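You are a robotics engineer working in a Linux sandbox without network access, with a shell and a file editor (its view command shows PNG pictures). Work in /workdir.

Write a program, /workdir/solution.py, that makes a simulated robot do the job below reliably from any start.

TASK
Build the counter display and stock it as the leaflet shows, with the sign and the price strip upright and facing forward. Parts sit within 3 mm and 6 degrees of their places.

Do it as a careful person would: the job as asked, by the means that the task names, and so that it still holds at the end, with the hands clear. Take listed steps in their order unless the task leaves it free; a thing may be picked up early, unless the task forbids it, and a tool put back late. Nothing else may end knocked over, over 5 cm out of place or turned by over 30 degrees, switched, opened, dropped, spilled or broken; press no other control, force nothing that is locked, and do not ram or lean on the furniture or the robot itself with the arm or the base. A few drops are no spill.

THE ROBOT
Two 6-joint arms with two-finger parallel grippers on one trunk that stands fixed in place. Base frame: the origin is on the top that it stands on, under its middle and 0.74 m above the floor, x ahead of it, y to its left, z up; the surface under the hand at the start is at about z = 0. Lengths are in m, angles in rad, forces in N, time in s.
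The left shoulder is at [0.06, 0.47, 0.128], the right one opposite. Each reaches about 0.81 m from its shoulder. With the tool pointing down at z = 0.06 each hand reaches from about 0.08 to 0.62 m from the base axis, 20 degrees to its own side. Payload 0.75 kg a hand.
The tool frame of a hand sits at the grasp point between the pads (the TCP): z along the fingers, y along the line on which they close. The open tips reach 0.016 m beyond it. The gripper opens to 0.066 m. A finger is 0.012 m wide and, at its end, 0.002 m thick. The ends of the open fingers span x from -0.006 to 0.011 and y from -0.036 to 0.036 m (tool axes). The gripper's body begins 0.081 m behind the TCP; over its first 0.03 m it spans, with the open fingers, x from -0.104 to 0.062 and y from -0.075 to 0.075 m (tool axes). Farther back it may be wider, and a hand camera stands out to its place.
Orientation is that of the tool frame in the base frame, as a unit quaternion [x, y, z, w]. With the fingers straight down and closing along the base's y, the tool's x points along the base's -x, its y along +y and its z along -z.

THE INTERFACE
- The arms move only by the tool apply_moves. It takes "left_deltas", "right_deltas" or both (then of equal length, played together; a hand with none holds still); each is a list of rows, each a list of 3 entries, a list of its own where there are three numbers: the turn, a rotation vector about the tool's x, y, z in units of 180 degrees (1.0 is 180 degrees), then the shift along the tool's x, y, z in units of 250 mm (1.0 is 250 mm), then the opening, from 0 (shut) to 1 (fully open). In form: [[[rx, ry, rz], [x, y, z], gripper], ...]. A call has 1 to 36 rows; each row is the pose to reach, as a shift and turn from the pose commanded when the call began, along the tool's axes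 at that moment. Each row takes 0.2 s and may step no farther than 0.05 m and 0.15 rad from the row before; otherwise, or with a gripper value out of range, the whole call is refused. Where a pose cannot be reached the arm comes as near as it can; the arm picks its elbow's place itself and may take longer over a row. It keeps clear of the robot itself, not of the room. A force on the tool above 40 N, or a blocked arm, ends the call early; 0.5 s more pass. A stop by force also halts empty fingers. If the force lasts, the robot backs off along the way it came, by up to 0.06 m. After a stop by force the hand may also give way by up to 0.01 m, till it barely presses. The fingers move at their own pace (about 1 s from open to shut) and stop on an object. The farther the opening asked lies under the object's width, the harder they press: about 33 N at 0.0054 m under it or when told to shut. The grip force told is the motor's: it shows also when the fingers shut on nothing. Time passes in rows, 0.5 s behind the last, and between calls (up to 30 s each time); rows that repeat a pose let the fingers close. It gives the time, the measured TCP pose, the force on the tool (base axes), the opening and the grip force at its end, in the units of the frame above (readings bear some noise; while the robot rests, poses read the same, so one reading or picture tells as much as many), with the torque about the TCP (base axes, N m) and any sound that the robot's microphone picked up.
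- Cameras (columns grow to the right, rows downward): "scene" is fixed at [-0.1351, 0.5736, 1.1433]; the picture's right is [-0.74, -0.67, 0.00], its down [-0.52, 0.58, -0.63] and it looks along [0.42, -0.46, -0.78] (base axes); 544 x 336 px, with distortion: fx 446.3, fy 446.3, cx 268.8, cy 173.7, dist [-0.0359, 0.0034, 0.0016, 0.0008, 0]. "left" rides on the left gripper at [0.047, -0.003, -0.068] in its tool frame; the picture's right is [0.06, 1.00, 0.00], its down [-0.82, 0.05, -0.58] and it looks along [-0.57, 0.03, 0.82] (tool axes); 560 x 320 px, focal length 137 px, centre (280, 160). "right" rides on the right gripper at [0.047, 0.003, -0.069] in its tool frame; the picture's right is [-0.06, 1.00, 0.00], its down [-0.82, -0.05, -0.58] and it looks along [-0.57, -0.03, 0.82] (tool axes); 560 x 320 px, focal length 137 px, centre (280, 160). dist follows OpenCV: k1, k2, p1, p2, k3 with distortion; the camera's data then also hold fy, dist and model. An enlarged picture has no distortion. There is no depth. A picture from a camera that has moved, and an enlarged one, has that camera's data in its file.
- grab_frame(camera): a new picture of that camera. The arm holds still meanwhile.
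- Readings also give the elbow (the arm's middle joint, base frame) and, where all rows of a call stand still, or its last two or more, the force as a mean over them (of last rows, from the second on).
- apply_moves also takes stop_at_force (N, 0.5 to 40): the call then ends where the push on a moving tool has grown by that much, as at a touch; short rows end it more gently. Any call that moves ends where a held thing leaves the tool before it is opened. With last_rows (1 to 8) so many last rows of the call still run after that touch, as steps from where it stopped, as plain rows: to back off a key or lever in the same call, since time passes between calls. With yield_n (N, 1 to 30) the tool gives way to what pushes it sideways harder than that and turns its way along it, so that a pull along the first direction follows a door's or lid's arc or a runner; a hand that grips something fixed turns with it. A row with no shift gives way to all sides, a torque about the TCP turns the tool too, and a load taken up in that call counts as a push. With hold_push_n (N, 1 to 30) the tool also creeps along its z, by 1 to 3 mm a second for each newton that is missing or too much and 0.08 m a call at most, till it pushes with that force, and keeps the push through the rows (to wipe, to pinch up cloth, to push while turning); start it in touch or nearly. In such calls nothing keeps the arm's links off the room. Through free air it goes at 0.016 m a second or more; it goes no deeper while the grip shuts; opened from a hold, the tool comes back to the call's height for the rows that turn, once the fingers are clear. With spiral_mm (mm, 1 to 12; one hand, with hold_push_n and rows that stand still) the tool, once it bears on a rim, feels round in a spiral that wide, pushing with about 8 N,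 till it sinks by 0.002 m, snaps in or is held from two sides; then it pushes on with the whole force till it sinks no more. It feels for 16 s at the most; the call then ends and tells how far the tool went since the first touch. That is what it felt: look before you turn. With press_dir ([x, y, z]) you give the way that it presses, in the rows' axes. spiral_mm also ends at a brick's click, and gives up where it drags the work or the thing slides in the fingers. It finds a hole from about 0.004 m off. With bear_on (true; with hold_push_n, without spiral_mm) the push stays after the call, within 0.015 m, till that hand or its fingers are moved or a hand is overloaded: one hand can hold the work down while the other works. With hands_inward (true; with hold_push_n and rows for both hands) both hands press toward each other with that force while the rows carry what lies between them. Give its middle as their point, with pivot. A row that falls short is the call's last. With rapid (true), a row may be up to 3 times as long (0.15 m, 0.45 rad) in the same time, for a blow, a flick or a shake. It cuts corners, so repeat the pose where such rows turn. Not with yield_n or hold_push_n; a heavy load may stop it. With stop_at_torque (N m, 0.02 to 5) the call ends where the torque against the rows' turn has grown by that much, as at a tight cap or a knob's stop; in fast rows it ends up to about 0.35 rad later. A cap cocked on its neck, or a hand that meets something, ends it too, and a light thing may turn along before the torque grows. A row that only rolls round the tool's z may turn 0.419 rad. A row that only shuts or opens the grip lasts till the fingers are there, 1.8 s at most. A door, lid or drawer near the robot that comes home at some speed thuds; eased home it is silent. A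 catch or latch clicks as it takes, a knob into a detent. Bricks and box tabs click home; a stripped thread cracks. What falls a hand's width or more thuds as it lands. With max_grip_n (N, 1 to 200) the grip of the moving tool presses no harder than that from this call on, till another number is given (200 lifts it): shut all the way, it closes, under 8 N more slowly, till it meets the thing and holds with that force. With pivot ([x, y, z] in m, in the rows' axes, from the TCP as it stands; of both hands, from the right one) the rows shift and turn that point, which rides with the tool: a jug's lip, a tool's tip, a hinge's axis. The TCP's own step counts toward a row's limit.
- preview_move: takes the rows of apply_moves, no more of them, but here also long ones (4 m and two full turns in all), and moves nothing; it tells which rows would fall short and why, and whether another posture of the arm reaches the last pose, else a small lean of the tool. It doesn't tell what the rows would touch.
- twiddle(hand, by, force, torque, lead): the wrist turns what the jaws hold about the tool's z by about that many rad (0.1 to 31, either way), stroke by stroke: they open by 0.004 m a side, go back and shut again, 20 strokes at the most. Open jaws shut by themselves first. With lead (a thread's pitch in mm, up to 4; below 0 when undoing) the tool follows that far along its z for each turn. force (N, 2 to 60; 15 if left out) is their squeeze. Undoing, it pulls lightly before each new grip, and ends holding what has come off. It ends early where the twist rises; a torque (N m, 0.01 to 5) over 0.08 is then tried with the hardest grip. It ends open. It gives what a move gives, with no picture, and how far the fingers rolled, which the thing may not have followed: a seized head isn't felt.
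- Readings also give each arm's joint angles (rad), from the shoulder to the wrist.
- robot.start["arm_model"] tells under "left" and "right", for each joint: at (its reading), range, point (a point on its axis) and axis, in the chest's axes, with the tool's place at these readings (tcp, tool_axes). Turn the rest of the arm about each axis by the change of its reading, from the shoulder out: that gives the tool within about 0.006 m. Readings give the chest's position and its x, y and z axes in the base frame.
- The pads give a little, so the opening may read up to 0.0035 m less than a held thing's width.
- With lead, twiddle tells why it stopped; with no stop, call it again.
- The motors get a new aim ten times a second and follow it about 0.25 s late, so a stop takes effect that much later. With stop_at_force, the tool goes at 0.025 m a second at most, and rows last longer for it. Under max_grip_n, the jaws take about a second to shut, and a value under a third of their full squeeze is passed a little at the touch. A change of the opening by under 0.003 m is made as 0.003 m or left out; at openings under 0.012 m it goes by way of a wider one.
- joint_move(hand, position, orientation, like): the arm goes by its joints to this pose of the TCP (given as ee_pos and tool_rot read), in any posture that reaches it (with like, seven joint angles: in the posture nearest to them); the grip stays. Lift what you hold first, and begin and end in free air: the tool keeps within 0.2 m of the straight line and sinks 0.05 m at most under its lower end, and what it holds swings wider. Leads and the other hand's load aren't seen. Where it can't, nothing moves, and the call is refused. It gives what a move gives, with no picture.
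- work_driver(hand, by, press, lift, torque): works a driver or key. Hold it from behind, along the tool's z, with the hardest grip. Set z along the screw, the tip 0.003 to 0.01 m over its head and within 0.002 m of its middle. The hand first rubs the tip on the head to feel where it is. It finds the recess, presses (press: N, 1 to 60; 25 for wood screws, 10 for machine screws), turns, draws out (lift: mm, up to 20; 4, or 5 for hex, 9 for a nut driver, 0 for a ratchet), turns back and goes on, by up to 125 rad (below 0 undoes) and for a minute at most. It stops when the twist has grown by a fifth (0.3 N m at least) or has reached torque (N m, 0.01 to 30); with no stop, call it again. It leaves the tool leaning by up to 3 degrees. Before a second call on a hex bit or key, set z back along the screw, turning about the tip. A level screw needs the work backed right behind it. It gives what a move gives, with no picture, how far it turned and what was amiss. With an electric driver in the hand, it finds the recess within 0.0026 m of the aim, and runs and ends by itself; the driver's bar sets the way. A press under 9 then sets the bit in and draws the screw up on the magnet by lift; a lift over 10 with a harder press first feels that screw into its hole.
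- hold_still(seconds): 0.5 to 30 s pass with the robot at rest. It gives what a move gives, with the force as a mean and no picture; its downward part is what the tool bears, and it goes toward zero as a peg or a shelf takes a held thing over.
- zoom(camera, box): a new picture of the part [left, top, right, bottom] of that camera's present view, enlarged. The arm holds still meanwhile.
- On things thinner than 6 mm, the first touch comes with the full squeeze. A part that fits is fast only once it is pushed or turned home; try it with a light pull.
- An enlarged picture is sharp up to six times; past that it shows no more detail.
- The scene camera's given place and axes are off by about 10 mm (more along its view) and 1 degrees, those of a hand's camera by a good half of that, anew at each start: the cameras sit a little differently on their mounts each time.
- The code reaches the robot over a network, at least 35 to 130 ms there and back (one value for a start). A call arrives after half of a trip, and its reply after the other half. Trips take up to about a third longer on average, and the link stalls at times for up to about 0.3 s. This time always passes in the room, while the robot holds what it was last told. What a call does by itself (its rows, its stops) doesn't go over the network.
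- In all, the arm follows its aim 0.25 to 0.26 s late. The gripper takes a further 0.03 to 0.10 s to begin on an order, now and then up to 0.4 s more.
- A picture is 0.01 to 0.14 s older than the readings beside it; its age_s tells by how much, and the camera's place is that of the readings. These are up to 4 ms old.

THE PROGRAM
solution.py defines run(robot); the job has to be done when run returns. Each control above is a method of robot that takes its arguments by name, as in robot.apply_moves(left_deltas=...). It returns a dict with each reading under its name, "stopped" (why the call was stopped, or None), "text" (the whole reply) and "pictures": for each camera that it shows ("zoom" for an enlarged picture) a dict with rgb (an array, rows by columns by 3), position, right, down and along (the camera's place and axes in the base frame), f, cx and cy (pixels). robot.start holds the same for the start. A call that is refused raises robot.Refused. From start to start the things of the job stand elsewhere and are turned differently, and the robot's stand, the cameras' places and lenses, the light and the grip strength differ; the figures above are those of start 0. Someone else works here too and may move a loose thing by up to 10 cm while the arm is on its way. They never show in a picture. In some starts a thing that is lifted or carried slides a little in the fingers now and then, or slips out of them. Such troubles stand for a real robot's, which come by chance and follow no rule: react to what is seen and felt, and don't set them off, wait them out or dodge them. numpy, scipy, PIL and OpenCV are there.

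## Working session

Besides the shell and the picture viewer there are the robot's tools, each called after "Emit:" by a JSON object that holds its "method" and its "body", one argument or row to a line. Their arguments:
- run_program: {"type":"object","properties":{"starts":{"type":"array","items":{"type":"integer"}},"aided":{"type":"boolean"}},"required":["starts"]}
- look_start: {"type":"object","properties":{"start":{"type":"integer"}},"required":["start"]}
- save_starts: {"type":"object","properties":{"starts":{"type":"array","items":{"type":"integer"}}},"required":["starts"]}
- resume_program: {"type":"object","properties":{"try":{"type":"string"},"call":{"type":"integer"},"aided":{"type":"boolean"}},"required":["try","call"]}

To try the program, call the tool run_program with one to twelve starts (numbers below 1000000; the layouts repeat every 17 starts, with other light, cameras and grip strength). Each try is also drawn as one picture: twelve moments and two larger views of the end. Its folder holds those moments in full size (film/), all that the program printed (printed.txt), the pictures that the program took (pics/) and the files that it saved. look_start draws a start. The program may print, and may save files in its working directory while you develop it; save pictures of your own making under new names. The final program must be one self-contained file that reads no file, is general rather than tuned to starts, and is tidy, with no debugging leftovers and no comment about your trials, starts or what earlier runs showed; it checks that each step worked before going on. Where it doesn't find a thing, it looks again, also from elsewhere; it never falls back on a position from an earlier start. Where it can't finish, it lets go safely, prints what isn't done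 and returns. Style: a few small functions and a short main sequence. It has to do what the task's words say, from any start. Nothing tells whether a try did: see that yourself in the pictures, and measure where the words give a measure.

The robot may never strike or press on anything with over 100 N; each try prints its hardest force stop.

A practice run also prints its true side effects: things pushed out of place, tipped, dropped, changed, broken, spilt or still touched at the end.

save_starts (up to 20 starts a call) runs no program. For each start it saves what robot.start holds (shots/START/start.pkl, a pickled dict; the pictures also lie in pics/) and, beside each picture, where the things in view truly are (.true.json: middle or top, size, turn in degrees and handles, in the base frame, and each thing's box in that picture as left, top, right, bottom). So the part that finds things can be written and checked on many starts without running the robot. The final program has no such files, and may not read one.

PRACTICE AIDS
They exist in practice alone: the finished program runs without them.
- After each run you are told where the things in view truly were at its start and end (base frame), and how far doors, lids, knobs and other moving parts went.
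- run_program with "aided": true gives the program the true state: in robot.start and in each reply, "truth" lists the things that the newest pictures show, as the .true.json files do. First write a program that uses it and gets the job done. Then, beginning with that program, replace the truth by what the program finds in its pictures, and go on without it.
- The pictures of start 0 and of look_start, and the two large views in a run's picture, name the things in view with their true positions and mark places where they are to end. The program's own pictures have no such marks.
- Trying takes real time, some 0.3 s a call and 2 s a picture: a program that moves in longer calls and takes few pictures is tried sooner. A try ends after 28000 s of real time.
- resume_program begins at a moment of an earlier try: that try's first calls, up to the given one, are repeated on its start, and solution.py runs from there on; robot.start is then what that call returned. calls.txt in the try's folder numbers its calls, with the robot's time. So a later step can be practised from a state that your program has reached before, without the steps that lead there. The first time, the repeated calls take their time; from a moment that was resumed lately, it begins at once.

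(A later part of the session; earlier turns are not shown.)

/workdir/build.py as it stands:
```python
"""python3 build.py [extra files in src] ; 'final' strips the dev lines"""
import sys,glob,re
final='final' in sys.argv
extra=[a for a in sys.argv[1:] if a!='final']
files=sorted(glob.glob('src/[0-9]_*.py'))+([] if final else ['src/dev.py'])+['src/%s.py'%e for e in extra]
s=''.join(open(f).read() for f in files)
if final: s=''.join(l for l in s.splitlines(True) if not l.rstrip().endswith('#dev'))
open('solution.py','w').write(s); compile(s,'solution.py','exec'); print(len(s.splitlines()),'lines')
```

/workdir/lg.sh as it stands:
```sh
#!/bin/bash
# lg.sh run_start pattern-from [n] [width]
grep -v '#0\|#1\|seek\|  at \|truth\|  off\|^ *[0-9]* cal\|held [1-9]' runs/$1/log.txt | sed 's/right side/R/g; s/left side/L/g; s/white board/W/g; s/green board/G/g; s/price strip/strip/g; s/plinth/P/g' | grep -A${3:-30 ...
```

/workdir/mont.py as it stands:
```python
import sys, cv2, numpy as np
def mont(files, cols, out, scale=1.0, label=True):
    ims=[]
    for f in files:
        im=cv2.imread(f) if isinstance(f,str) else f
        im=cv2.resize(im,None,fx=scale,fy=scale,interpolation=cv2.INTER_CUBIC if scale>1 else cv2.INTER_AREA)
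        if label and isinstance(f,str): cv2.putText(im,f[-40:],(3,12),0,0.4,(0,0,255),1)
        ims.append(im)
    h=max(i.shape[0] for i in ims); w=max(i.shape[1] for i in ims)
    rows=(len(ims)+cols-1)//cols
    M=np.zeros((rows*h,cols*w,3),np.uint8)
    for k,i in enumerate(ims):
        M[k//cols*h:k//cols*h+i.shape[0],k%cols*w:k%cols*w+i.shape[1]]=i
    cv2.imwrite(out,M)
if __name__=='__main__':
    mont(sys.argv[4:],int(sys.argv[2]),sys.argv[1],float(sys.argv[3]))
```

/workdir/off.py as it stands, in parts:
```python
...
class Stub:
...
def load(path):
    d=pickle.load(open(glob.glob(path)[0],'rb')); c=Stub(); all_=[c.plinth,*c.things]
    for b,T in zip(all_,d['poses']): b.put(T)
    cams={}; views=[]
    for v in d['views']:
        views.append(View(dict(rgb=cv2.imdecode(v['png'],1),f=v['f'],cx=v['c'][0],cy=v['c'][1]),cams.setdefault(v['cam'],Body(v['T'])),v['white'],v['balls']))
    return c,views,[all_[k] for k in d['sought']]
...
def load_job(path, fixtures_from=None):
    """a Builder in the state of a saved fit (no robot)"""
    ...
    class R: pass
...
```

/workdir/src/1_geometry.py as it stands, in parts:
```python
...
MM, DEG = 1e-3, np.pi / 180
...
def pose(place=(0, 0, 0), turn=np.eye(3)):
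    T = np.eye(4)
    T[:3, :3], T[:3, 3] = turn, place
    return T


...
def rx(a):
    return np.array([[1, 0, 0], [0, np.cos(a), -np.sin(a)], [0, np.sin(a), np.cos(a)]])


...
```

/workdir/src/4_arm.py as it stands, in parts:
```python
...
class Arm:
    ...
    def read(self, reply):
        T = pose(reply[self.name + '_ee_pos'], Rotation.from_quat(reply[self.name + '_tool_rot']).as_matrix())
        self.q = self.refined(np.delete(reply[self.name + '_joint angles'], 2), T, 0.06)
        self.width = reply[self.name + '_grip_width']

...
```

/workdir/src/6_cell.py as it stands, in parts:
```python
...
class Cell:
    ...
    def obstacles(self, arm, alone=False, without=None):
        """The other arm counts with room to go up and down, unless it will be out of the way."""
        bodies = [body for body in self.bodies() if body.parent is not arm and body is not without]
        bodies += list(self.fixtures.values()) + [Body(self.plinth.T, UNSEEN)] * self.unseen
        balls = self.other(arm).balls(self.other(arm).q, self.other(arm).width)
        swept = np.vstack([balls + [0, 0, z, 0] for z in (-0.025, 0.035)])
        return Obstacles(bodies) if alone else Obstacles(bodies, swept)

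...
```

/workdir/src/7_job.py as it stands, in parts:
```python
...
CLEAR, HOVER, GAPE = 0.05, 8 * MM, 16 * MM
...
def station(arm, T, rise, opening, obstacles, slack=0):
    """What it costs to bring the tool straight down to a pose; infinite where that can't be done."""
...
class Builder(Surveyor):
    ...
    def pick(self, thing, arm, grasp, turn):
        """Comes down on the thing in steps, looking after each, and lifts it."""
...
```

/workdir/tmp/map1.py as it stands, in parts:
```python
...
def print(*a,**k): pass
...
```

```bash
cd /workdir; cat src/2_shapes.py src/1_geometry.py
```

```text
# ---------------------------------------------------------------- shapes of the things (mm)

def box(x0, x1, y0, y1, z0, z1, colour=None, hollow=False):
    ring = [(x0, y0), (x1, y0), (x1, y1), (x0, y1)]
    return [(*p, z0) for p in ring], [(*p, z1) for p in ring], colour, hollow


def drum(r0, r1, z0, z1, colour=None, hollow=False, y=0):
    angles = np.arange(28) * np.pi / 14
    low, high = ([(r * np.cos(a), y + r * np.sin(a), z) for a in angles] for r, z in ((r0, z0), (r1, z1)))
    return low, high, colour, hollow


class Shape:
    """Convex parts of one colour each, and points with tangents along their edges. Probes are weighted points just
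    inside and (below 0) just outside of the edges. The origin is the middle of the foot."""

    def __init__(self, *parts, pitch=4):
        self.parts, self.probes, points, tangents, pairs = [], [], [], [], []
        for low, high, colour, hollow in parts:
            corners = np.array([low, high]) * MM
            planes = np.unique(ConvexHull(np.vstack(corners)).equations.round(6), axis=0)
            self.parts.append((planes, colour, hollow))
            rings = [(ring, np.roll(ring, 1, 0)) for ring in corners]
            broad = np.ptp(np.vstack(corners), axis=0) > 6.5 * MM
            for a, b in itertools.chain(*(zip(*ends) for ends in (rings[1:] if hollow else [corners, *rings]))):
                count = max(1, round(norm(b - a) / (pitch * MM)))
                points += [a + (b - a) * (k + 0.5) / count for k in range(count)]
                tangents += [(b - a) / norm(b - a)] * count
                if colour not in (None, 'bottle') and broad[2] and not hollow:
                    outward = planes[np.abs(planes @ [*points[-1], 1]) < 1e-5, :3].sum(0) * broad
                    pairs += [(p - 2 * MM * outward, p + 6 * MM * outward, tangents[-1], colour) for p in points[-count:]]
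        self.points, self.tangents = np.array(points), np.array(tangents)
        self.centre = (self.points.min(0) + self.points.max(0)) / 2
        self.radius = norm(self.points - self.centre, axis=1).max() + 3 * MM
        pairs = [pair for pair in pairs if all((planes @ [*pair[1], 1]).max() > 0 for planes, _, _ in self.parts)]
        pairs = pairs[::len(pairs) // 90 + 1]
        for inside, outside, tangent, colour in pairs:
            weight = sum((tangent @ pair[2]) ** 2 for pair in pairs) ** -0.5
            self.probes += [(inside, colour, weight), (outside, colour, -weight)]


WELLS = (75, 25, -25, -75)


def board_shape(colour, well):
    return Shape(box(-24, 24, -121, 121, 0, 14, colour),
                 *[box(-11, 11, y - 3.6, y + 3.6, 1, 14.05, colour, True) for y in (-105, 105)],
                 *[drum(well, well, 5, 14.05, colour, True, y) for y in WELLS])


def jar_shape(colour):
    return Shape(drum(17, 18, 0, 3.7, 'white'), drum(18, 18, 3.7, 20.7, colour), drum(18, 18, 20.7, 22.4, 'white'),
                 drum(18, 18, 22.4, 33.7, colour), pitch=2.5)


def leaflet_shape():
    """A board that leans back from its front edge, known by five of its drawings: their colour, middle (across and
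    up the board), half length, half height and slant."""
    foot, top = ([(x, -214, z), (193, -214, z), (193, 214, z), (x, 214, z)] for x, z in ((-6, 0), (147, 265)))
    shape = Shape((foot, top, None, False), pitch=50)
    for colour, across, up, length, height, slant in (
            ('green', 152, 82, 45, 11, 0), ('green', 56, 213, 33, 6, 0.2), ('blue', 58, 104, 32, 8, 0.2),
            ('blue', 158, 227, 31, 12, 0.2), ('brown', -150, 195, 38, 13, 0.2)):
        for u, v in itertools.product((-1.25, -0.8, -0.4, 0, 0.4, 0.8, 1.25), (-1.7, -0.5, 0.5, 1.7)):
            point = ry(30 * DEG) @ [0, -across - u * length, up + v * height - slant * u * length]
            shape.probes += [(point * MM, colour, 1 if max(abs(u), abs(v)) < 1 else -0.7)] * (min(abs(u), abs(v)) < 1)
    return shape


PLINTH = Shape(box(-76, 76, -125, 125, 0, 20, 'brown'), box(-66.55, -61.45, -91, 91, 6, 20.05, 'brown', True),
               *[box(-30.6, 60.6, y - 3.6, y + 3.6, 6, 20.05, 'brown', True) for y in (-105, 105)])
SIDE = Shape(*[box(x0, x1, -3, 3, z0, z1, 'wood') for x0, x1, z0, z1 in (
    (-45, 45, 0, 20), (-65, 57, 14, 36), (-50, -30, 30, 49), (-15, 57, 30, 76), (0, 20, 70, 89),
    (36, 57, 70, 104), (36, 43.5, 100, 144), (48.5, 57, 100, 144))], pitch=3)
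SIGN = Shape(box(-2, 2, -115, 115, 0, 85, 'blue'), box(2, 2.02, -115, 115, 0, 85, 'wood', True))
STRIP = Shape(box(-2, 2, -90, 90, 0, 36, 'yellow'), box(2, 2.02, -90, 90, 0, 36, 'wood', True), pitch=3)
SPRAY = Shape(drum(12.5, 15, 0, 2.7, 'bottle'), drum(15, 15, 2.7, 15.3, 'bottle'), drum(15, 15, 15.3, 24.5, 'blue'),
              drum(15, 15, 24.5, 33.3, 'bottle'), drum(15, 13.4, 33.3, 36.8, 'bottle'),
              drum(13.4, 7, 36.8, 42, 'bottle'), drum(10.1, 10.1, 43.5, 56.8, 'lime'),
              drum(8, 8, 56.8, 77.7, 'lime'), pitch=2.5)
LEAFLET = leaflet_shape()
RACK = Shape(box(-110, 160, -135, 135, 0, 18), pitch=50)
POLE = Shape(drum(65, 65, 0, 70), drum(45, 45, 0, 900), pitch=1000)
ARM_BASE = Shape(drum(108, 108, 0, 25), pitch=1000)
NEIGHBOURS = Shape(box(-80, 500, 550, 900, 0, 150), box(-200, 500, -1000, -630, 0, 150), pitch=2000)
UNSEEN = Shape(box(-700, 700, -900, 900, 0, 85), box(-85, 135, 160, 410, 0, 155), pitch=2000)


class Body:
    """Something with a pose, which may ride on another body or in a hand."""

    def __init__(self, T, shape=None, parent=None):
        self.shape = shape
        self.put(T, parent)

    @property
    def T(self):
        return self.local if self.parent is None else self.parent.T @ self.local

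    def put(self, T, parent=None):
        self.parent, self.local = parent, T if parent is None else inv(parent.T) @ T

    def points(self, step=1):
        return apply(self.T, self.shape.points[::step])
"""Builds and stocks the counter display with two arms."""
import contextlib
import functools
import itertools
from collections import namedtuple

import cv2
import numpy as np
from numpy.linalg import inv, norm
from scipy.optimize import least_squares
from scipy.spatial import ConvexHull
from scipy.spatial.distance import cdist
from scipy.spatial.transform import Rotation

MM, DEG = 1e-3, np.pi / 180
RANDOM = np.random.default_rng(0)


class Trouble(Exception):
    """A step did not work."""


# ---------------------------------------------------------------- poses (4 x 4 matrices)

def pose(place=(0, 0, 0), turn=np.eye(3)):
    T = np.eye(4)
    T[:3, :3], T[:3, 3] = turn, place
    return T


def apply(T, points):
    return np.asarray(points, float) @ T[:3, :3].T + T[:3, 3]


def twist(x):
    return pose(x[:3], cv2.Rodrigues(np.array(x[3:], float))[0])


def untwist(T):
    return np.r_[T[:3, 3], Rotation.from_matrix(T[:3, :3]).as_rotvec()]


def rx(a):
    return np.array([[1, 0, 0], [0, np.cos(a), -np.sin(a)], [0, np.sin(a), np.cos(a)]])


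def ry(a):
    return np.array([[np.cos(a), 0, np.sin(a)], [0, 1, 0], [-np.sin(a), 0, np.cos(a)]])


def rz(a):
    return np.array([[np.cos(a), -np.sin(a), 0], [np.sin(a), np.cos(a), 0], [0, 0, 1]])


def lean(azimuth, tilt, roll=0):
    """Tool axes whose fingers point `tilt` degrees off straight down, toward `azimuth`."""
    return rz(azimuth * DEG) @ ry(np.pi - tilt * DEG) @ rz(roll * DEG)


def raised(T, height):
    return pose((0, 0, height)) @ T


def spread(shift, turn):
    """Standard deviations of a pose, from mm and degrees."""
    return np.r_[np.ones(3) * shift * MM, np.ones(3) * turn * DEG]
```

```bash
cd /workdir; python3 build.py >/dev/null; cat > tmp/mar.py <<'EOF'
exec(open('off.py').read())
import os
for d in sorted(glob.glob('runs/019_*')+glob.glob('runs/02[01]_*')):
    n=int(d.split('start')[1])
    if n%17 not in (6,10,12,13,15,9): continue
    f=sorted(glob.glob(d+'/0*pick.pkl'))
    if not f: continue
    job=load_job(f[0]); R,L=job.things[:2]; arm=job.arms[1]
    ob=job.obstacles(arm,alone=True,without=R)
    out=[]
    for lean_ in (0,3.5):
        row=[]
        for dy in (-0.02,0,0.005,0.01,0.015,0.02,0.025,0.03):
            T=job.plinth.T@pose((0,dy,0))@L.seat@pose((0,0,0.007),rx(lean_*DEG))@pose((0,0,-0.007))
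            c=min(g.cost+station(arm,T@g.T,CLEAR,g.width+GAPE,ob) for g in R.grasps if abs(g.T[2,0])<0.8)
            row.append(c)
        out.append(np.array(row).round(1))
    print(d[5:],n%17,*out,'q1off %.3f'%(arm.errors[0]+arm.errors[11]))
EOF
python3 - < tmp/mar.py
```

```text
019_start10 10 [0.4 1.1 1.6 1.9 3.1 inf inf inf] [0.2 0.6 0.8 1.  1.3 1.8 2.7 inf] q1off 0.003
019_start12 12 [0.7 2.2 2.9 inf inf inf inf inf] [0.3 0.9 1.2 1.6 2.6 inf inf inf] q1off -0.071
019_start15 15 [0.4 1.1 1.3 1.8 2.6 inf inf inf] [0.3 0.6 0.7 1.  1.2 1.6 2.5 inf] q1off 0.004
020_start23 6 [0.5 1.4 1.9 2.8 inf inf inf inf] [0.3 0.8 0.9 1.2 1.8 2.4 inf inf] q1off -0.058
020_start26 9 [0.8 1.4 1.6 2.4 inf inf inf inf] [0.6 1.  1.1 1.3 1.6 2.3 inf inf] q1off -0.060
020_start30 13 [0.4 1.1 1.3 1.7 2.6 inf inf inf] [0.2 0.5 0.7 0.9 1.2 1.5 2.5 inf] q1off 0.062
020_start43 9 [0.8 1.4 1.6 2.6 inf inf inf inf] [0.6 1.  1.1 1.3 1.6 2.5 inf inf] q1off -0.057
020_start44 10 [0.4 1.1 1.6 2.  3.2 inf inf inf] [0.2 0.6 0.8 1.  1.3 1.8 3.  inf] q1off 0.002
021_start23 6 [0.6 1.4 1.9 2.8 inf inf inf inf] [0.3 0.8 0.9 1.2 1.8 2.4 inf inf] q1off -0.057
021_start26 9 [0.8 1.4 1.6 2.4 inf inf inf inf] [0.6 1.  1.1 1.3 1.6 2.4 inf inf] q1off -0.057
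021_start57 6 [0.6 1.3 2.  2.6 inf inf inf inf] [0.3 0.8 0.9 1.2 1.7 2.3 inf inf] q1off -0.009
021_start60 9 [0.8 1.4 1.7 2.6 inf inf inf inf] [0.6 1.  1.2 1.4 1.7 2.7 inf inf] q1off -0.004
021_start66 15 [0.4 1.1 1.4 2.  2.8 inf inf inf] [0.3 0.6 0.8 1.1 1.3 1.7 2.7 inf] q1off 0.007
```

```bash
cd /workdir; ./lg.sh 021_start35 "== R" 34 200; echo; ./lg.sh 021_start26 "== sign" 46 200;
```

```text
 294 == R right 1.23 direct 1.23 tilt 65 [-3.  0. 50.] None
 299 pick look 0.86 [-2.1 1.3 -0.1 | -0.1 -0.0 0.2]
 300 pick look 0.9 [2.2 0.1 -0.1 | 0.1 0.0 0.1]
 301 pick look 0.38 [0.2 -0.3 0.0 | -0.1 0.0 -0.1]
 301 pick look 0.54 [9.4 -1.5 -0.1 | -0.1 -0.0 0.3]
 303 ! [] [ 1.001  1.056  0.763  1.265  0.569 -1.379] [ 1.003  1.001  0.764  1.277  0.56  -1.384]
 303 Trouble: the right arm was stopped: stopped in row 1 (right hand): the arm was blocked; the commanded pose is now the measured one
 377   leaflet [ 0.173 -0.285]
 377 == purple jar right 0.19 direct 0.19 tilt -20 [ 0.  0. 25.] None
 378 == teal jar right 0.29 direct 0.29 tilt -40 [ 0.  0. 25.] None
 383 == orange jar left 1.58 direct 1.58 tilt 40 [ 0.  0. 25.] None
 384 == red jar left 0.16 direct 0.16 tilt -20 [ 0.  0. 25.] None
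 385 == spray right 0.41 direct 0.41 tilt -30 [ 0.  0. 28.] None
 385 == spray right 0.33 direct 0.33 tilt -30 [ 0.  0. 28.] None
 386 == spray right 0.33 direct 0.33 tilt -30 [ 0.  0. 28.] None
 386 == spray right 0.16 direct 0.16 tilt -30 [ 0.  0. 28.] None
 387 == R right 1.25 direct 1.25 tilt 65 [-3.  0. 50.] None
 400 pick look 0.84 [-0.1 1.0 -0.2 | 0.0 0.0 0.0]
 401 pick look 0.86 [0.6 0.2 -0.2 | 0.0 0.0 -0.0]
 402 pick look 0.81 [0.2 -0.4 0.2 | -0.2 -0.0 -0.1]
 403 grip 0.0049 [1.5 -1.9 -1.3 | 0.2 0.1 0.3]
 404   held 0 [-1.4 0.2 -1.1 | -0.4 0.3 0.4] R 0.84 
 412   held 0 [-0.9 -0.3 -0.4 | -0.3 0.0 -0.4] R 0.82 
 423   held 0 [0.5 -0.1 -1.2 | -0.1 0.1 0.3] R 0.73  P 0.98 [0.2 0.7 0.0 | 0.0 -0.0 -0.0]
 423 heights 17.7 18.4 [-0.5 -4.8 18.1 | -0.3 0.4 0.2]
 424 peck [-1.4 -1.8 0.3 | 0.4 0.6 -0.4] [0.2 0.8 -3.1 | 0.1 0.2 0.1]
 428   held 0 [0.5 -0.3 0.1 | -0.0 -0.1 -0.3] R 0.73  P 0.77 [-0.6 0.2 0.0 | 0.0 -0.0 -0.1]
 428 heights 0.1 0.5 [-0.5 -1.0 0.3 | -0.1 0.2 -0.2]
 435 left 0.85 [-0.2 -0.9 0.3 | -0.3 0.0 -0.0]
 435 == L left 0.04 direct 0.04 tilt -15 [ 8.  0. 60.] None
 445 pick look 0.91 [-0.2 0.3 -0.0 | -0.0 -0.0 0.0]
 446 pick look 0.89 [0.1 -0.1 0.1 | 0.0 0.0 0.0]
 448 pick look 0.96 [0.0 0.2 0.0 | 0.0 0.0 -0.0]
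 448 grip 0.0049 [0.8 0.2 2.5 | 0.0 0.2 -0.1]
 450   held 0 [0.3 -0.0 -0.0 | -0.1 0.1 -0.1] L 0.84 

 638 == sign left 0.48 direct 0.48 tilt -40 [ 0.  0. 76.] None
 655 pick look 0.8 [-0.3 -4.3 0.0 | 0.0 -0.0 0.1]
 656 pick look 0.87 [-0.1 -0.2 -0.0 | 0.0 -0.0 -0.0]
 657 pick look 0.91 [-0.0 -0.0 -0.0 | -0.0 0.0 0.0]
 658 grip 0.003 [-2.1 0.4 0.5 | 0.0 -0.0 0.1]
 661   held 0 [-0.3 11.1 -0.1 | 8.4 -0.3 1.0] sign 0.87 
 670   held 0 [0.0 -2.2 0.5 | 1.8 0.0 -0.1] sign 0.91 
 685   held 0 [-0.2 2.2 -1.9 | -1.8 0.0 -0.1] sign 0.78  P 0.53 [0.6 -0.8 0.0 | 0.0 0.0 0.1] R 0.29  L 0.49  W 0.90  G 0.81  strip 0.50 
 685 heights 42.4 48.4 [-1.4 3.4 45.4 | -1.5 -0.1 -0.2]
 689 peck [-0.9 1.3 1.3 | 0.2 0.1 0.1] [-1.5 -0.7 -6.4 | 0.1 0.1 -0.2]
 698   held 0 [0.0 7.7 -11.5 | 1.9 0.4 -0.2] sign 0.85  P 0.68 [0.1 2.7 0.0 | -0.0 0.0 0.2] R 0.37  L 0.57  W 0.81  G 0.96  strip 0.45 
 698 heights -0.4 0.4 [0.4 -4.9 0.0 | 0.2 0.2 -0.3]
 707   held 0 [0.5 1.5 -0.1 | -0.8 -0.8 -0.2] sign 0.80  P 0.59 [0.2 -2.1 -0.0 | 0.0 0.0 -0.5] R 0.55  L 0.65  W 0.78  G 0.81  strip 0.62 
 707 heights 0.1 3.7 [0.6 9.0 1.9 | -0.9 -1.0 0.4]
 717   held 0 [0.3 0.9 -0.4 | 0.0 -0.3 0.3] sign 0.82  P 0.55 [-0.2 0.1 -0.0 | 0.0 0.0 0.0] R 0.51  L 0.69  W 0.85  G 0.88  strip 0.69 
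 717 heights 0.4 0.5 [0.4 3.0 0.4 | -0.0 -0.4 0.1]
 727   held 0 [0.7 -0.3 -0.0 | -0.0 -0.6 -0.0] sign 0.81  P 0.57 [-0.5 -0.5 -0.0 | 0.0 0.0 0.1] R 0.59  L 0.67  W 0.77  G 0.75  strip 0.70 
 727 heights -1.6 0.5 [0.4 0.2 -0.6 | -0.5 -0.4 -0.0]
 734 left 0.85 [0.9 -0.8 0.7 | 0.1 -0.6 -0.2]
 735 == spray left 0.16 direct 0.16 tilt -30 [ 0.  0. 28.] None
 745 pick look 0.85 [0.9 1.6 -0.2 | -0.0 -0.1 -0.0]
 746 pick look 0.99 [0.2 0.2 -0.2 | -0.0 -0.1 -0.0]
 748 pick look 0.93 [-0.1 -0.1 -0.2 | -0.0 -0.0 -0.0]
 749 grip 0.0289 [-0.3 -1.4 0.2 | 0.2 0.3 0.0]
 751   held 0 [0.5 -0.2 -0.8 | 0.2 0.3 -0.0] spray 0.80 
 765   held 0 [0.1 0.1 0.0 | 0.1 -0.1 0.0] spray 0.68 
 782   held 0 [1.7 -0.3 2.3 | -0.2 -1.9 -0.1] spray 0.61  P 0.44 [0.3 0.3 -0.0 | 0.0 -0.0 -0.0] R 0.82  L 0.60  W 0.88  G 0.75  strip 0.48  sign 0.29 
 782 heights 14.0 15.1 [5.1 1.8 14.6 | -0.1 -2.7 0.0]
 788 peck [0.4 0.2 3.7 | 0.2 -0.3 0.1] [1.3 0.1 -5.3 | -0.1 -0.3 0.0]
 798   held 0 [-0.6 0.0 -0.5 | 0.2 0.7 -0.0] spray 0.63  P 0.46 [0.3 0.1 0.0 | 0.0 -0.0 0.1] R 0.91  L 0.62  W 0.93  G 0.63  strip 0.50  sign 0.36 
 798 heights 0.8 1.3 [-0.2 0.4 1.0 | 0.5 0.9 -0.1]
 810 left 0.69 [0.4 -0.2 0.7 | 0.6 -0.2 -0.0]
 821 == spray left 1.69 direct 1.69 tilt 60 [ 0.  0. 28.] None
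 845 pick look 0.36 [2.5 0.3 0.2 | -0.0 0.0 0.0]
 846 pick look 0.33 [2.6 0.3 0.2 | -0.0 0.0 0.0]
 846 pick look 0.33 [2.5 0.3 0.2 | -0.0 0.0 0.0]
 846 pick look 0.04 [1.7 11.1 0.0 | -0.0 0.0 0.0]
 846 pick look 0.06 [3.3 -5.7 0.1 | -0.0 -0.0 0.0]
 848 pick look 0.33 [0.3 -0.0 0.8 | -0.0 0.0 0.0]
 848 pick look 0.29 [1.8 0.6 0.4 | 0.0 -0.0 0.0]
 848 pick look 0.14 [-5.4 0.2 0.1 | 0.0 0.0 0.0]
 848 pick look 0.04 [3.7 8.4 -0.1 | 0.0 -0.0 -0.0]
 848 pick look 0.04 [1.9 -8.7 0.0 | -0.0 0.0 0.0]
 850 pick look 0.52 [-2.0 0.4 1.6 | 0.1 0.0 0.0]
 854 grip 0.0285 [-1.4 0.1 -0.0 | -0.1 -0.4 -0.4]
 857   held 0 [-1.6 0.0 -0.5 | -0.0 1.1 0.1] spray 0.62 
 870   held 0 [-0.4 -0.6 -0.3 | -0.5 0.4 0.2] spray 0.70 
```

```bash
cd /workdir; ./lg.sh 021_start60 "== sign" 52 220; cat src/3_vision.py
```

```text
 550 == sign left 0.5 direct 0.5 tilt -40 [ 0.  0. 76.] None
 558 pick look 0.86 [-0.2 -1.3 0.0 | -0.0 -0.0 0.2]
 559 pick look 0.98 [-0.3 0.0 -0.1 | 0.0 -0.0 -0.0]
 561 pick look 0.98 [-0.0 0.0 -0.1 | 0.0 -0.0 0.0]
 563 grip 0.003 [-1.4 -0.8 -0.0 | 0.2 -0.1 -0.0]
 566   held 0 [-0.3 -0.9 -3.5 | -0.7 -0.4 0.4] sign 0.96 
 574   held 0 [0.0 -0.3 0.6 | -0.2 0.0 0.1] sign 0.98 
 590   held 0 [-0.9 1.4 4.9 | 0.6 1.0 -0.0] sign 0.98  P 0.77 [1.7 0.3 -0.0 | -0.0 0.0 0.2] R 0.79  L 0.65  W 0.67  G 0.75  strip 0.50 
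 590 heights 47.5 51.3 [-1.9 2.9 49.4 | 0.9 1.1 -0.1]
 593 peck [-2.2 -0.5 1.9 | 0.1 -0.0 -0.4] [-0.6 0.5 -0.4 | -0.3 -0.1 0.0]
 597 peck [-0.3 0.2 1.0 | 0.1 -0.2 -0.1] [-0.2 -1.9 -7.4 | 0.0 0.5 0.0]
 603   held 0 [0.6 1.0 -0.7 | -0.2 -0.6 0.0] sign 0.93  P 0.72 [-0.1 -0.2 -0.0 | 0.0 0.0 -0.1] R 0.63  L 0.72  W 0.70  G 0.55  strip 0.60 
 603 heights 0.8 1.1 [1.7 1.4 1.0 | -0.1 -0.5 0.2]
 612   held 0 [0.0 -0.6 -0.6 | 0.1 -0.0 -0.1] sign 0.93  P 0.74 [0.1 0.2 -0.0 | -0.0 0.0 0.0] R 0.61  L 0.66  W 0.69  G 0.71  strip 0.26 
 612 heights 2.0 2.2 [1.4 -1.1 2.1 | -0.1 -0.0 -0.1]
 624   held 0 [0.1 -1.1 1.0 | -0.1 0.0 0.1] sign 0.93  P 0.75 [-0.3 -0.1 -0.0 | 0.0 0.0 -0.1] R 0.72  L 0.66  W 0.62  G 0.69  strip 0.61 
 624 heights 0.9 1.7 [1.0 -1.5 1.3 | -0.2 -0.3 0.1]
 633 left 0.86 [0.5 2.8 0.7 | -0.3 -0.6 0.0]
 633 == sign right 0.28 direct 0.28 tilt -40 [ 0.  0. 76.] None
 642 pick look 0.89 [0.1 -3.1 0.0 | 0.0 -0.0 -0.1]
 643 pick look 0.96 [-0.1 0.0 0.0 | 0.0 -0.0 -0.0]
 645 pick look 0.95 [0.1 0.0 -0.0 | 0.0 0.0 -0.0]
 646 grip 0.003 [-1.9 0.8 0.3 | 0.0 -0.1 0.3]
 650   held 0 [-0.2 -6.1 1.5 | -4.8 -0.2 -0.2] sign 0.90 
 653   held 0 [-0.0 -2.5 -0.5 | -2.0 -0.0 -0.1] sign 0.90 
 679   held 0 [1.1 8.7 -17.5 | 7.7 -0.6 0.3] sign 0.92  P 0.86 [-2.6 -0.0 0.0 | -0.0 -0.0 -0.0] R 0.68  L 0.52  W 0.81  G 0.85  strip 0.90 
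 679 heights 15.0 45.6 [0.7 6.9 30.3 | 7.6 -0.6 0.1]
 684 peck [1.2 -0.5 1.8 | 0.1 -0.1 0.0] [0.4 0.7 -4.1 | 0.0 -0.2 -0.1]
 689   held 0 [0.0 13.1 0.5 | 9.6 0.2 0.3] sign 0.89  P 0.33 [-0.6 4.6 -0.0 | -0.0 -0.0 -0.2] R 0.40  L 0.34  W 0.83  G 0.83  strip 0.76 
 689 heights -2.3 44.0 [-0.1 8.9 20.9 | 11.6 -1.0 0.3]
 696 peck [1.2 1.4 2.8 | 0.1 -0.0 -0.2] [0.4 1.0 -4.0 | 0.2 -0.2 -0.0]
 703   held 0 [-0.3 -15.7 2.2 | -12.4 0.1 -0.5] sign 0.95  P 0.75 [-0.3 -5.2 -0.0 | 0.0 -0.0 0.2] R 0.69  L 0.47  W 0.87  G 0.82  strip 0.83 
 703 heights -0.6 41.6 [-0.6 1.1 20.5 | -10.6 -0.9 -0.8]
 708 peck [2.2 0.4 2.7 | 0.1 -0.1 0.1] [-0.8 1.0 -3.0 | 0.3 -0.1 0.1]
 716   held 0 [0.1 -20.4 3.4 | -13.4 -0.3 -0.4] sign 0.94  P 0.60 [0.1 -2.2 -0.0 | 0.0 -0.0 -0.0] R 0.74  L 0.54  W 0.86  G 0.80  strip 0.84 
 716 heights 0.3 43.9 [-0.8 -6.8 22.1 | -10.9 -1.0 -0.6]
 722 peck [0.7 0.6 3.0 | -0.2 -0.2 -0.3] [-0.6 0.1 -6.9 | -0.1 -0.1 0.1]
 727   held 0 [1.1 -0.7 -0.9 | 0.2 -0.8 -0.1] sign 0.95  P 0.90 [-0.9 2.4 -0.0 | -0.0 -0.0 -0.1] R 0.47  L 0.63  W 0.84  G 0.80  strip 0.99 
 727 heights -1.0 0.6 [0.6 -7.2 -0.2 | 0.4 -0.7 -0.0]
 738   held 0 [1.0 0.5 -0.2 | 0.9 -0.7 0.0] sign 0.89  P 0.54 [-0.3 1.9 0.0 | -0.0 -0.0 -0.2] R 0.58  L 0.60  W 0.80  G 0.82  strip 0.97 
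 738 heights -2.3 1.5 [0.0 -3.0 -0.4 | 0.9 -0.6 0.3]
 749   held 0 [1.1 1.3 -0.4 | 0.8 -0.8 0.3] sign 0.69  P 0.59 [-0.3 0.6 0.0 | -0.0 -0.0 -0.0] R 0.51  L 0.74  W 0.78  G 0.83  strip 0.95 
 749 heights -2.7 1.1 [0.3 -0.6 -0.8 | 0.9 -0.8 0.2]
 757 left 0.86 [1.6 -0.7 -0.9 | 0.3 -0.5 0.0]
 758 == spray left 0.16 direct 0.16 tilt -30 [ 0.  0. 28.] None
 776 pick look 0.88 [-0.2 -0.9 -0.3 | 0.0 -0.0 0.0]
 778 pick look 0.96 [0.0 0.1 -0.4 | 0.0 0.0 0.0]
 779 pick look 0.8 [0.1 -0.2 -0.4 | 0.0 0.0 0.0]
 781 grip 0.0289 [-0.2 0.0 0.3 | 0.1 0.0 -0.1]
 784   held 0 [-0.7 -0.2 -0.8 | -0.6 0.1 0.0] spray 0.70 
 799   held 0 [-0.8 -0.3 -1.4 | -0.3 -1.6 -0.0] spray 0.77 
 811   held 0 [-0.4 0.5 2.1 | 0.8 1.1 -0.0] spray 0.71  P 0.50 [2.6 0.1 -0.0 | 0.0 -0.0 0.0] R 0.89  L 0.88  W 0.91  G 0.87  strip 0.96  sign 0.98 
 811 heights 14.8 15.1 [4.8 0.5 14.9 | 0.4 0.4 -0.2]


# ---------------------------------------------------------------- seeing

# hue (degrees) and its spread, least and most chroma, in white-balanced log colour
COLOURS = {'brown': (-39, 11, 0.2, 0.62), 'wood': (-60, 11, 0.18, 0.75), 'blue': (133, 18, 0.3, 9),
           'yellow': (-82, 11, 0.42, 9), 'green': (-141, 9, 0.4, 9), 'lime': (-131, 8, 0.45, 9),
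           'orange': (-50, 11, 0.58, 9), 'red': (-3, 15, 0.5, 9), 'teal': (177, 15, 0.35, 9),
           'purple': (62, 18, 0.35, 9), 'bottle': (-17, 18, 0.07, 0.45)}
FRAME = np.array([560, 320])


def soft(x):
    return 0.5 + 0.5 * np.tanh(x)


def log_colour(rgb):
    r, g, b = np.moveaxis(np.log(cv2.GaussianBlur(rgb.astype(np.float32), (0, 0), 0.6) + 4), -1, 0)
    return np.stack([r - g, b - g, (r + g + b) / 3], -1)


def table_colour(rgb):
    pixels = log_colour(rgb).reshape(-1, 3)
    grey = pixels[(norm(pixels[:, :2], axis=1) < 0.25) & (pixels[:, 2] > 4.3)]
    return np.median(grey[grey[:, 2] > np.percentile(grey[:, 2], 30)], 0)


def sample(image, uv):
    u, v = np.moveaxis((uv - 0.5).astype(np.float32), -1, 0)
    return cv2.remap(image, u, v, cv2.INTER_LINEAR, borderMode=cv2.BORDER_REPLICATE)


def cast(bodies, camera, rays):
    """Where rays first meet the bodies: the depth, the colour, and whether that is a top face."""
    depth, colours, top = np.full(len(rays), np.inf), np.full(len(rays), '', object), np.zeros(len(rays), bool)
    for body in bodies:
        A = inv(body.T) @ camera
        eye, ways = A[:3, 3], rays @ A[:3, :3].T
        near = np.flatnonzero(norm(np.cross(body.shape.centre - eye, ways), axis=1) < body.shape.radius * norm(ways, axis=1))
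        for planes, colour, hollow in body.shape.parts if len(near) else ():
            rate = ways[near] @ planes[:, :3].T + 1e-12
            t = -(planes[:, :3] @ eye + planes[:, 3]) / rate
            entries = np.where(rate < 0, t, 0)
            entry = entries.max(1)
            hit = (entry > 0) & (entry < np.where(rate < 0, np.inf, t).min(1)) & (entry < depth[near])
            depth[near[hit]], colours[near[hit]] = entry[hit], colour
            top[near[hit]] = (planes[entries[hit].argmax(1), 2] > 0.9) & (not hollow)
    return depth, colours, top


def hidden(eye, points, balls):
    """Which points lie behind one of the balls (x, y, z, radius)."""
    length = norm(points - eye, axis=1, keepdims=True)
    to = balls[:, :3] - eye
    along = (points - eye) / length @ to.T
    return (((to ** 2).sum(1) - along ** 2 < (balls[:, 3] + 1.5 * MM) ** 2) & (along > 0) & (along < length)).any(1)


class View:
    """A picture, its camera (a body) and the balls that stand for the robot's parts in it."""

    def __init__(self, picture, camera, white, balls):
        self.rgb, self.camera, self.white, self.balls = picture['rgb'], camera, white, balls
        self.f, self.centre = picture['f'], np.array([picture['cx'], picture['cy']])
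        self.maps = {}

    def likeness(self, colour):
        """How much each pixel looks like that colour, from 0 to 1. 'light' gives the log brightness instead, and
        'clear' whether the robot is out of the way."""
        if colour not in self.maps:
            a, b, light = np.moveaxis(log_colour(self.rgb) - self.white, -1, 0)
            chroma = np.hypot(a, b)
            if colour == 'light':
                like = light
            elif colour == 'clear':
                pixels = np.moveaxis(np.mgrid[2:FRAME[1]:4, 2:FRAME[0]:4][::-1], 0, -1)
                ends = apply(self.camera.T, np.insert((pixels - self.centre) / self.f, 2, 1, -1))
                free = ~hidden(self.camera.T[:3, 3], ends.reshape(-1, 3), self.balls)
                like = cv2.resize(free.reshape(ends.shape[:2]) * 1.0, FRAME)
            elif colour == 'white':
                like = soft((0.13 - chroma) / 0.04) * np.clip((light + 0.9) / 0.6, 0, 1) * (0.5 + 0.5 * soft(light / 0.12))
            elif colour == 'pale':
                grey = soft((0.13 - chroma) / 0.04) * soft((light + 0.5) / 0.1)
                around = cv2.blur(grey * light, (61, 61)) / (cv2.blur(grey, (61, 61)) + 1e-3)
                like = grey * soft((light - around - 0.12) / 0.05)
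            else:
                hue, width, least, most = COLOURS[colour]
                off = (np.arctan2(b, a) / DEG - hue + 180) % 360 - 180
                like = soft((chroma / least - 1) * 4) * soft((1 - chroma / most) * 8) / (1 + (off / width) ** 4)
                like *= soft((-0.6 - light) / 0.2) if colour == 'bottle' else soft((light + 2.3) / 0.3)
            self.maps[colour] = like.astype(np.float32)
        return self.maps[colour]

    def project(self, points):
        """Pixels, depths and whether they are in the picture."""
        seen = apply(inv(self.camera.T), points)
        uv = self.centre + self.f * seen[..., :2] / np.maximum(seen[..., 2:], 1e-3)
        return uv, seen[..., 2], (seen[..., 2] > 0.02) & (uv > 3).all(-1) & (uv < FRAME - 3).all(-1)

    def shows(self, points, bodies):
        """Which of the points neither the robot nor the bodies hide."""
        _, depth, shown = self.project(points)
        nearest = cast(bodies, self.camera.T, apply(inv(self.camera.T), points) / depth[:, None])[0]
        return shown & (nearest > depth - 3 * MM) & ~hidden(self.camera.T[:3, 3], points, self.balls)

    def outline(self, body, bodies):
        """The body's edge points that should show, with their normals and what lies to either side."""
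        points = apply(body.T, body.shape.points)
        uv, depth, shown = self.project(points)
        along = self.project(points + 1e-4 * body.shape.tangents @ body.T[:3, :3].T)[0] - uv
        shown &= norm(along, axis=1) > 0.25e-4 * self.f / np.maximum(depth, 1e-3)
        index = np.flatnonzero(shown)
        index = index[~hidden(self.camera.T[:3, 3], points[index], self.balls)]
        uv, depth, along = uv[index], depth[index], along[index]
        normal = along[:, ::-1] * [-1, 1] / norm(along, axis=1, keepdims=True)
        beside = np.vstack([uv + step * normal for step in (-0.05, 0.05, -2, 2)])
        rays = np.c_[(beside - self.centre) / self.f, np.ones(len(beside))]
        far, colour, top = (x.reshape(4, -1) for x in cast(bodies, self.camera.T, rays))
        keep = (np.abs(np.minimum(far[0], far[1]) - depth) < 0.7 * MM) & ((colour[0] != colour[1]) | (top[0] != top[1]))
        keep &= (colour[:2] == colour[2:]).all(0) & (top[:2] == top[2:]).all(0) & (colour[:2] != None).all(0)
        return index[keep], uv[keep], normal[keep], colour[:2, keep], top[0, keep]

    def edges(self, body, bodies, reach):
        """Seeks each expected edge point within reach (m): which were sought, which found, their pixels and normals."""
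        index, uv, normal, colour, top = self.outline(body, bodies)
        if not len(index):
            return index, index, uv, normal
        reach = np.clip(reach * self.f / np.median(self.project(apply(body.T, body.shape.points[index]))[1]), 1.5, 60)
        steps = np.arange(-reach - 3, reach + 3.01, 0.5)
        grid = uv[:, None] + steps[:, None] * normal[:, None]
        rgb = self.rgb.astype(np.float32)
        profile = sum(sample(rgb, grid + k * normal[:, None, ::-1] * [1, -1]) for k in (-1, 0, 1)) / 3
        slope = norm(profile[:, 3:-1] + profile[:, 4:] - profile[:, 1:-3] - profile[:, :-4], axis=-1)[:, 2:-2] / 2
        side = sample(self.likeness('light'), grid) * ((colour[0] == colour[1]) * np.where(top, 3, -3))[:, None]
        for name in set(colour.ravel()) - {''}:
            side += sample(self.likeness(name), grid) * (1.0 * (colour[0] == name) - (colour[1] == name))[:, None]
        change = np.minimum(side[:, :-10] - side[:, 10:], 1)
        before, here, after, steps = slope[:, :-2], slope[:, 1:-1], slope[:, 2:], steps[5:-5]
        score = ((here >= before) & (here > after) & (here > 4) & (change > 0.2)) * change * np.sqrt(here)
        score *= np.exp(-(steps / reach) ** 2)
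        rows = np.flatnonzero(score.max(1) > 0)
        best = rows, score[rows].argmax(1)
        offset = steps[best[1]] + 0.25 * (before - after)[best] / (before - 2 * here + after)[best]
        return index, index[rows], uv[rows] + offset[:, None] * normal[rows], normal[rows]


def share_found(shape, expected, found):
    """The share of the expected edge points that was found, among those that fix the worst-fixed axis."""
    overall = (len(found) + 4) / (len(expected) + 8)
    telling = 1 - shape.tangents ** 2
    return ((telling[found].sum(0) + 10 * overall) / (telling[expected].sum(0) + 10)).min()


def fit(views, free, sought, bodies, reaches=(6, 4, 2.5, 1.5, 1)):
    """Moves the free bodies and cameras (each with its spread) till the edges of the sought bodies lie on those
    in the pictures. Gives the share of each sought body's edges that was found, and the covariance."""
    block = {body: slice(6 * k, 6 * k + 6) for k, body in enumerate(free)}
    prior = np.diag(1 / np.concatenate(list(free.values())) ** 2)
    moved = np.zeros(len(prior))
    for reach in reaches:
        matches = [(view, body, *view.edges(body, bodies, reach * MM)) for view in views for body in sought]
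        for _ in range(4):
            H, g, tally = prior.copy(), prior @ moved, {body: ([], []) for body in sought}
            for view, body, expected, found, pixels, normal in matches:
                points = apply(body.T, body.shape.points[found])
                uv, depth, _ = view.project(points)
                miss = ((uv - pixels) * normal).sum(1)
                pull = np.c_[normal * view.f, -((uv - view.centre) * normal).sum(1)] / depth[:, None] @ view.camera.T[:3, :3].T
                J = np.zeros((len(miss), len(prior)))
                for owner, sign in ((view.camera, -1), (body, 1), (body.parent, 1)):
                    if owner in block:
                        own = sign * pull @ owner.T[:3, :3]
                        J[:, block[owner]] = np.c_[own, np.cross(apply(inv(owner.T), points), own)]
                scale = np.maximum(0.6, reach * MM * view.f / depth / 3)
                weight = 1 / (scale * (1 + (miss / scale) ** 2)) ** 2
                H, g = H + J.T @ (weight[:, None] * J), g + J.T @ (weight * miss)
                tally[body][0].extend(expected)
                tally[body][1].extend(found[np.abs(miss) < 1.3 * scale])
            step = -np.linalg.solve(H, g)
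            moved += step
            for body in free:
                body.local = body.local @ twist(step[block[body]])
    return {body: share_found(body.shape, *tally[body]) for body in sought}, inv(H)


CELL, BACKWARD = 4 * MM, cv2.INTER_LINEAR | cv2.WARP_INVERSE_MAP
TABLE = np.stack(np.meshgrid(np.arange(-0.06, 0.74, CELL), np.arange(-0.7, 0.62, CELL), 0, indexing='ij'), -1)[:, :, 0]


def evidence(views, colour, height):
    """How much the views, taken together, show that colour at that height over each cell of the table."""
    total, weight = 0, 0.3
    grid = np.array([[0, CELL, TABLE[0, 0, 0]], [CELL, 0, TABLE[0, 0, 1]], [0, 0, height], [0, 0, 1]])
    rows, columns = np.ogrid[:TABLE.shape[0], :TABLE.shape[1]]
    for view in views:
        lens = np.c_[np.diag([view.f, view.f, 0])[:, :2], [*view.centre - 0.5, 1]]
        H = lens @ (inv(view.camera.T) @ grid)[:3]
        like, clear = (cv2.warpPerspective(view.likeness(name), H, TABLE.shape[1::-1], flags=BACKWARD)
                       for name in (colour.replace('white', 'pale'), 'clear'))
        depth = (H[2, 0] * columns + H[2, 1] * rows + H[2, 2]).astype(np.float32)
        trust = clear * (depth > 0.02) * (0.3 / np.maximum(depth, 0.2))
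        total, weight = total + trust * like, weight + trust
    return total / weight


def search(shape, rests, views):
    """Poses on the table at which the pictures show the shape's colours, the likeliest first, with their scores."""
    layer = functools.cache(lambda colour, level: evidence(views, colour, level * CELL))
    scores = np.zeros((len(rests), *TABLE.shape[:2]), np.float32)
    for score, rest in zip(scores, rests):
        for point, colour, weight in shape.probes:
            x, y, z = np.round(apply(rest, point) / CELL).astype(int)
            score += np.float32(weight) * np.roll(layer(colour, max(z, 0)), (-x, -y), (0, 1))
    best, found = scores.max(0) * 2 / sum(abs(weight) for _, _, weight in shape.probes), []
    for _ in range(8):
        cell = np.unravel_index(best.argmax(), best.shape)
        found.append((pose(TABLE[cell]) @ rests[scores[:, cell[0], cell[1]].argmax()], best[cell]))
        best[norm(TABLE - TABLE[cell], axis=-1) < 0.018] = -1
    return found
```

```bash
cd /workdir; python3 - <<'EOF'
import pickle
d=pickle.load(open('runs/021_start23/000survey.pkl','rb'))
for t in d['truth'][:4]: print(t)
print([t['name'] for t in d['truth']])
EOF
ls runs/021_start23 | head -20; ls runs/021_start23/pics | tail -8; for s in 17 23 26 35 37 51 60 66; do echo $s; grep -A16 "review" runs/021_start$s/log.txt | grep -E "sign|strip|side" | tail -4; done
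```

```text
{'name': 'stepped side', 'centre': [0.301, 0.261, 0.076], 'size': [0.006, 0.122, 0.144], 'yaw': 0.0, 'tilt': 0, 'foot_top_z': [0.005, 0.148]}
{'name': 'stepped side', 'centre': [0.371, 0.261, 0.076], 'size': [0.006, 0.122, 0.144], 'yaw': 0.0, 'tilt': 0, 'foot_top_z': [0.005, 0.148]}
{'name': 'blue header sign', 'centre': [0.441, 0.265, 0.047], 'size': [0.23, 0.004, 0.085], 'yaw': -90.0, 'tilt': 0, 'foot_top_z': [0.004, 0.089]}
{'name': 'yellow price strip', 'centre': [0.241, 0.265, 0.022], 'size': [0.18, 0.004, 0.036], 'yaw': -90.0, 'tilt': 0, 'foot_top_z': [0.004, 0.04]}
['stepped side', 'stepped side', 'blue header sign', 'yellow price strip', 'white step board', 'green step board', 'red balm jar', 'orange balm jar', 'sealed spray', 'teal balm jar', 'sealed spray', 'purple balm jar', 'sealed spray', 'display plinth', 'display leaflet']
000survey.pkl
001pick.pkl
002pick.pkl
003pick.pkl
004fit.pkl
005fit.pkl
006pick.pkl
007pick.pkl
008pick.pkl
009fit.pkl
010fit.pkl
011fit.pkl
012fit.pkl
013fit.pkl
014fit.pkl
015pick.pkl
016pick.pkl
017pick.pkl
018fit.pkl
019fit.pkl
859_zoom.json
859_zoom.png
860_zoom.json
860_zoom.png
866_zoom.json
866_zoom.png
871_zoom.json
871_zoom.png
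17
      right side 0.68 [0.4 -0.1 -0.1 | -0.2 0.5 -0.2]
      left side 0.81 [0.8 0.9 0.2 | 0.4 0.3 0.4]
      price strip 0.79 [1.6 -0.7 0.7 | -0.2 -3.4 -0.3]
      sign 0.97 [-0.6 0.6 0.7 | -0.2 0.4 -0.4]
23
      right side 0.65 [0.5 -0.4 -0.5 | -0.2 0.6 -0.5]
      left side 0.89 [0.4 1.0 0.4 | 0.1 0.4 0.0]
      price strip 0.92 [1.3 -0.1 0.9 | -0.2 -2.8 -0.1]
      sign 0.98 [-0.1 -2.1 0.7 | -0.0 -0.1 -0.1]
26
      right side 0.68 [-1.3 -0.2 0.3 | -0.1 0.5 -0.1]
      left side 0.74 [-1.3 0.9 0.7 | 0.5 0.4 0.8]
      price strip 0.46 [6.2 -0.3 2.2 | 0.2 -10.1 -0.0]
      sign 0.63 [1.2 0.9 0.3 | 0.1 0.1 0.0]
35
      right side 0.74 [-0.8 -0.6 -0.1 | -0.1 0.2 -0.5]
      left side 0.88 [-1.2 0.2 0.6 | 0.2 0.4 0.0]
      price strip 0.58 [2.3 -1.5 2.3 | -0.5 -4.6 -0.2]
      sign 0.87 [0.4 -0.5 0.6 | 0.0 -0.4 0.1]
37
      right side 0.82 [0.1 -0.9 0.0 | -0.3 0.2 -0.3]
      left side 0.75 [-0.1 0.1 0.6 | 0.4 0.2 0.6]
      price strip 0.90 [-0.4 0.1 1.2 | 0.1 0.5 -0.1]
      sign 0.68 [1.1 0.5 -0.2 | -0.1 -0.6 -0.2]
51
      right side 0.88 [0.5 -0.1 0.5 | -0.2 0.4 -0.2]
      left side 0.76 [0.7 1.3 -0.1 | 0.2 0.5 0.2]
      price strip 0.68 [3.0 -0.5 1.4 | 0.1 -4.9 0.1]
      sign 0.96 [-0.2 -0.6 0.6 | 0.1 0.0 -0.2]
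60
      right side 0.79 [-0.2 -0.1 0.6 | -0.3 0.1 -0.3]
      left side 0.81 [-0.2 1.0 0.5 | -0.0 0.3 0.1]
      price strip 0.80 [3.1 0.7 2.4 | 0.0 -6.2 0.0]
      sign 0.95 [0.0 -2.3 1.1 | -0.1 -0.1 -0.2]
66
      right side 0.86 [0.2 0.2 -0.9 | 0.1 0.8 -0.2]
      left side 0.86 [-0.0 0.6 -0.2 | -0.0 0.9 0.0]
      price strip 0.94 [0.2 -0.0 -0.0 | 0.1 -0.1 -0.1]
      sign 0.96 [0.1 -2.0 -1.1 | -0.0 0.1 -0.1]
```

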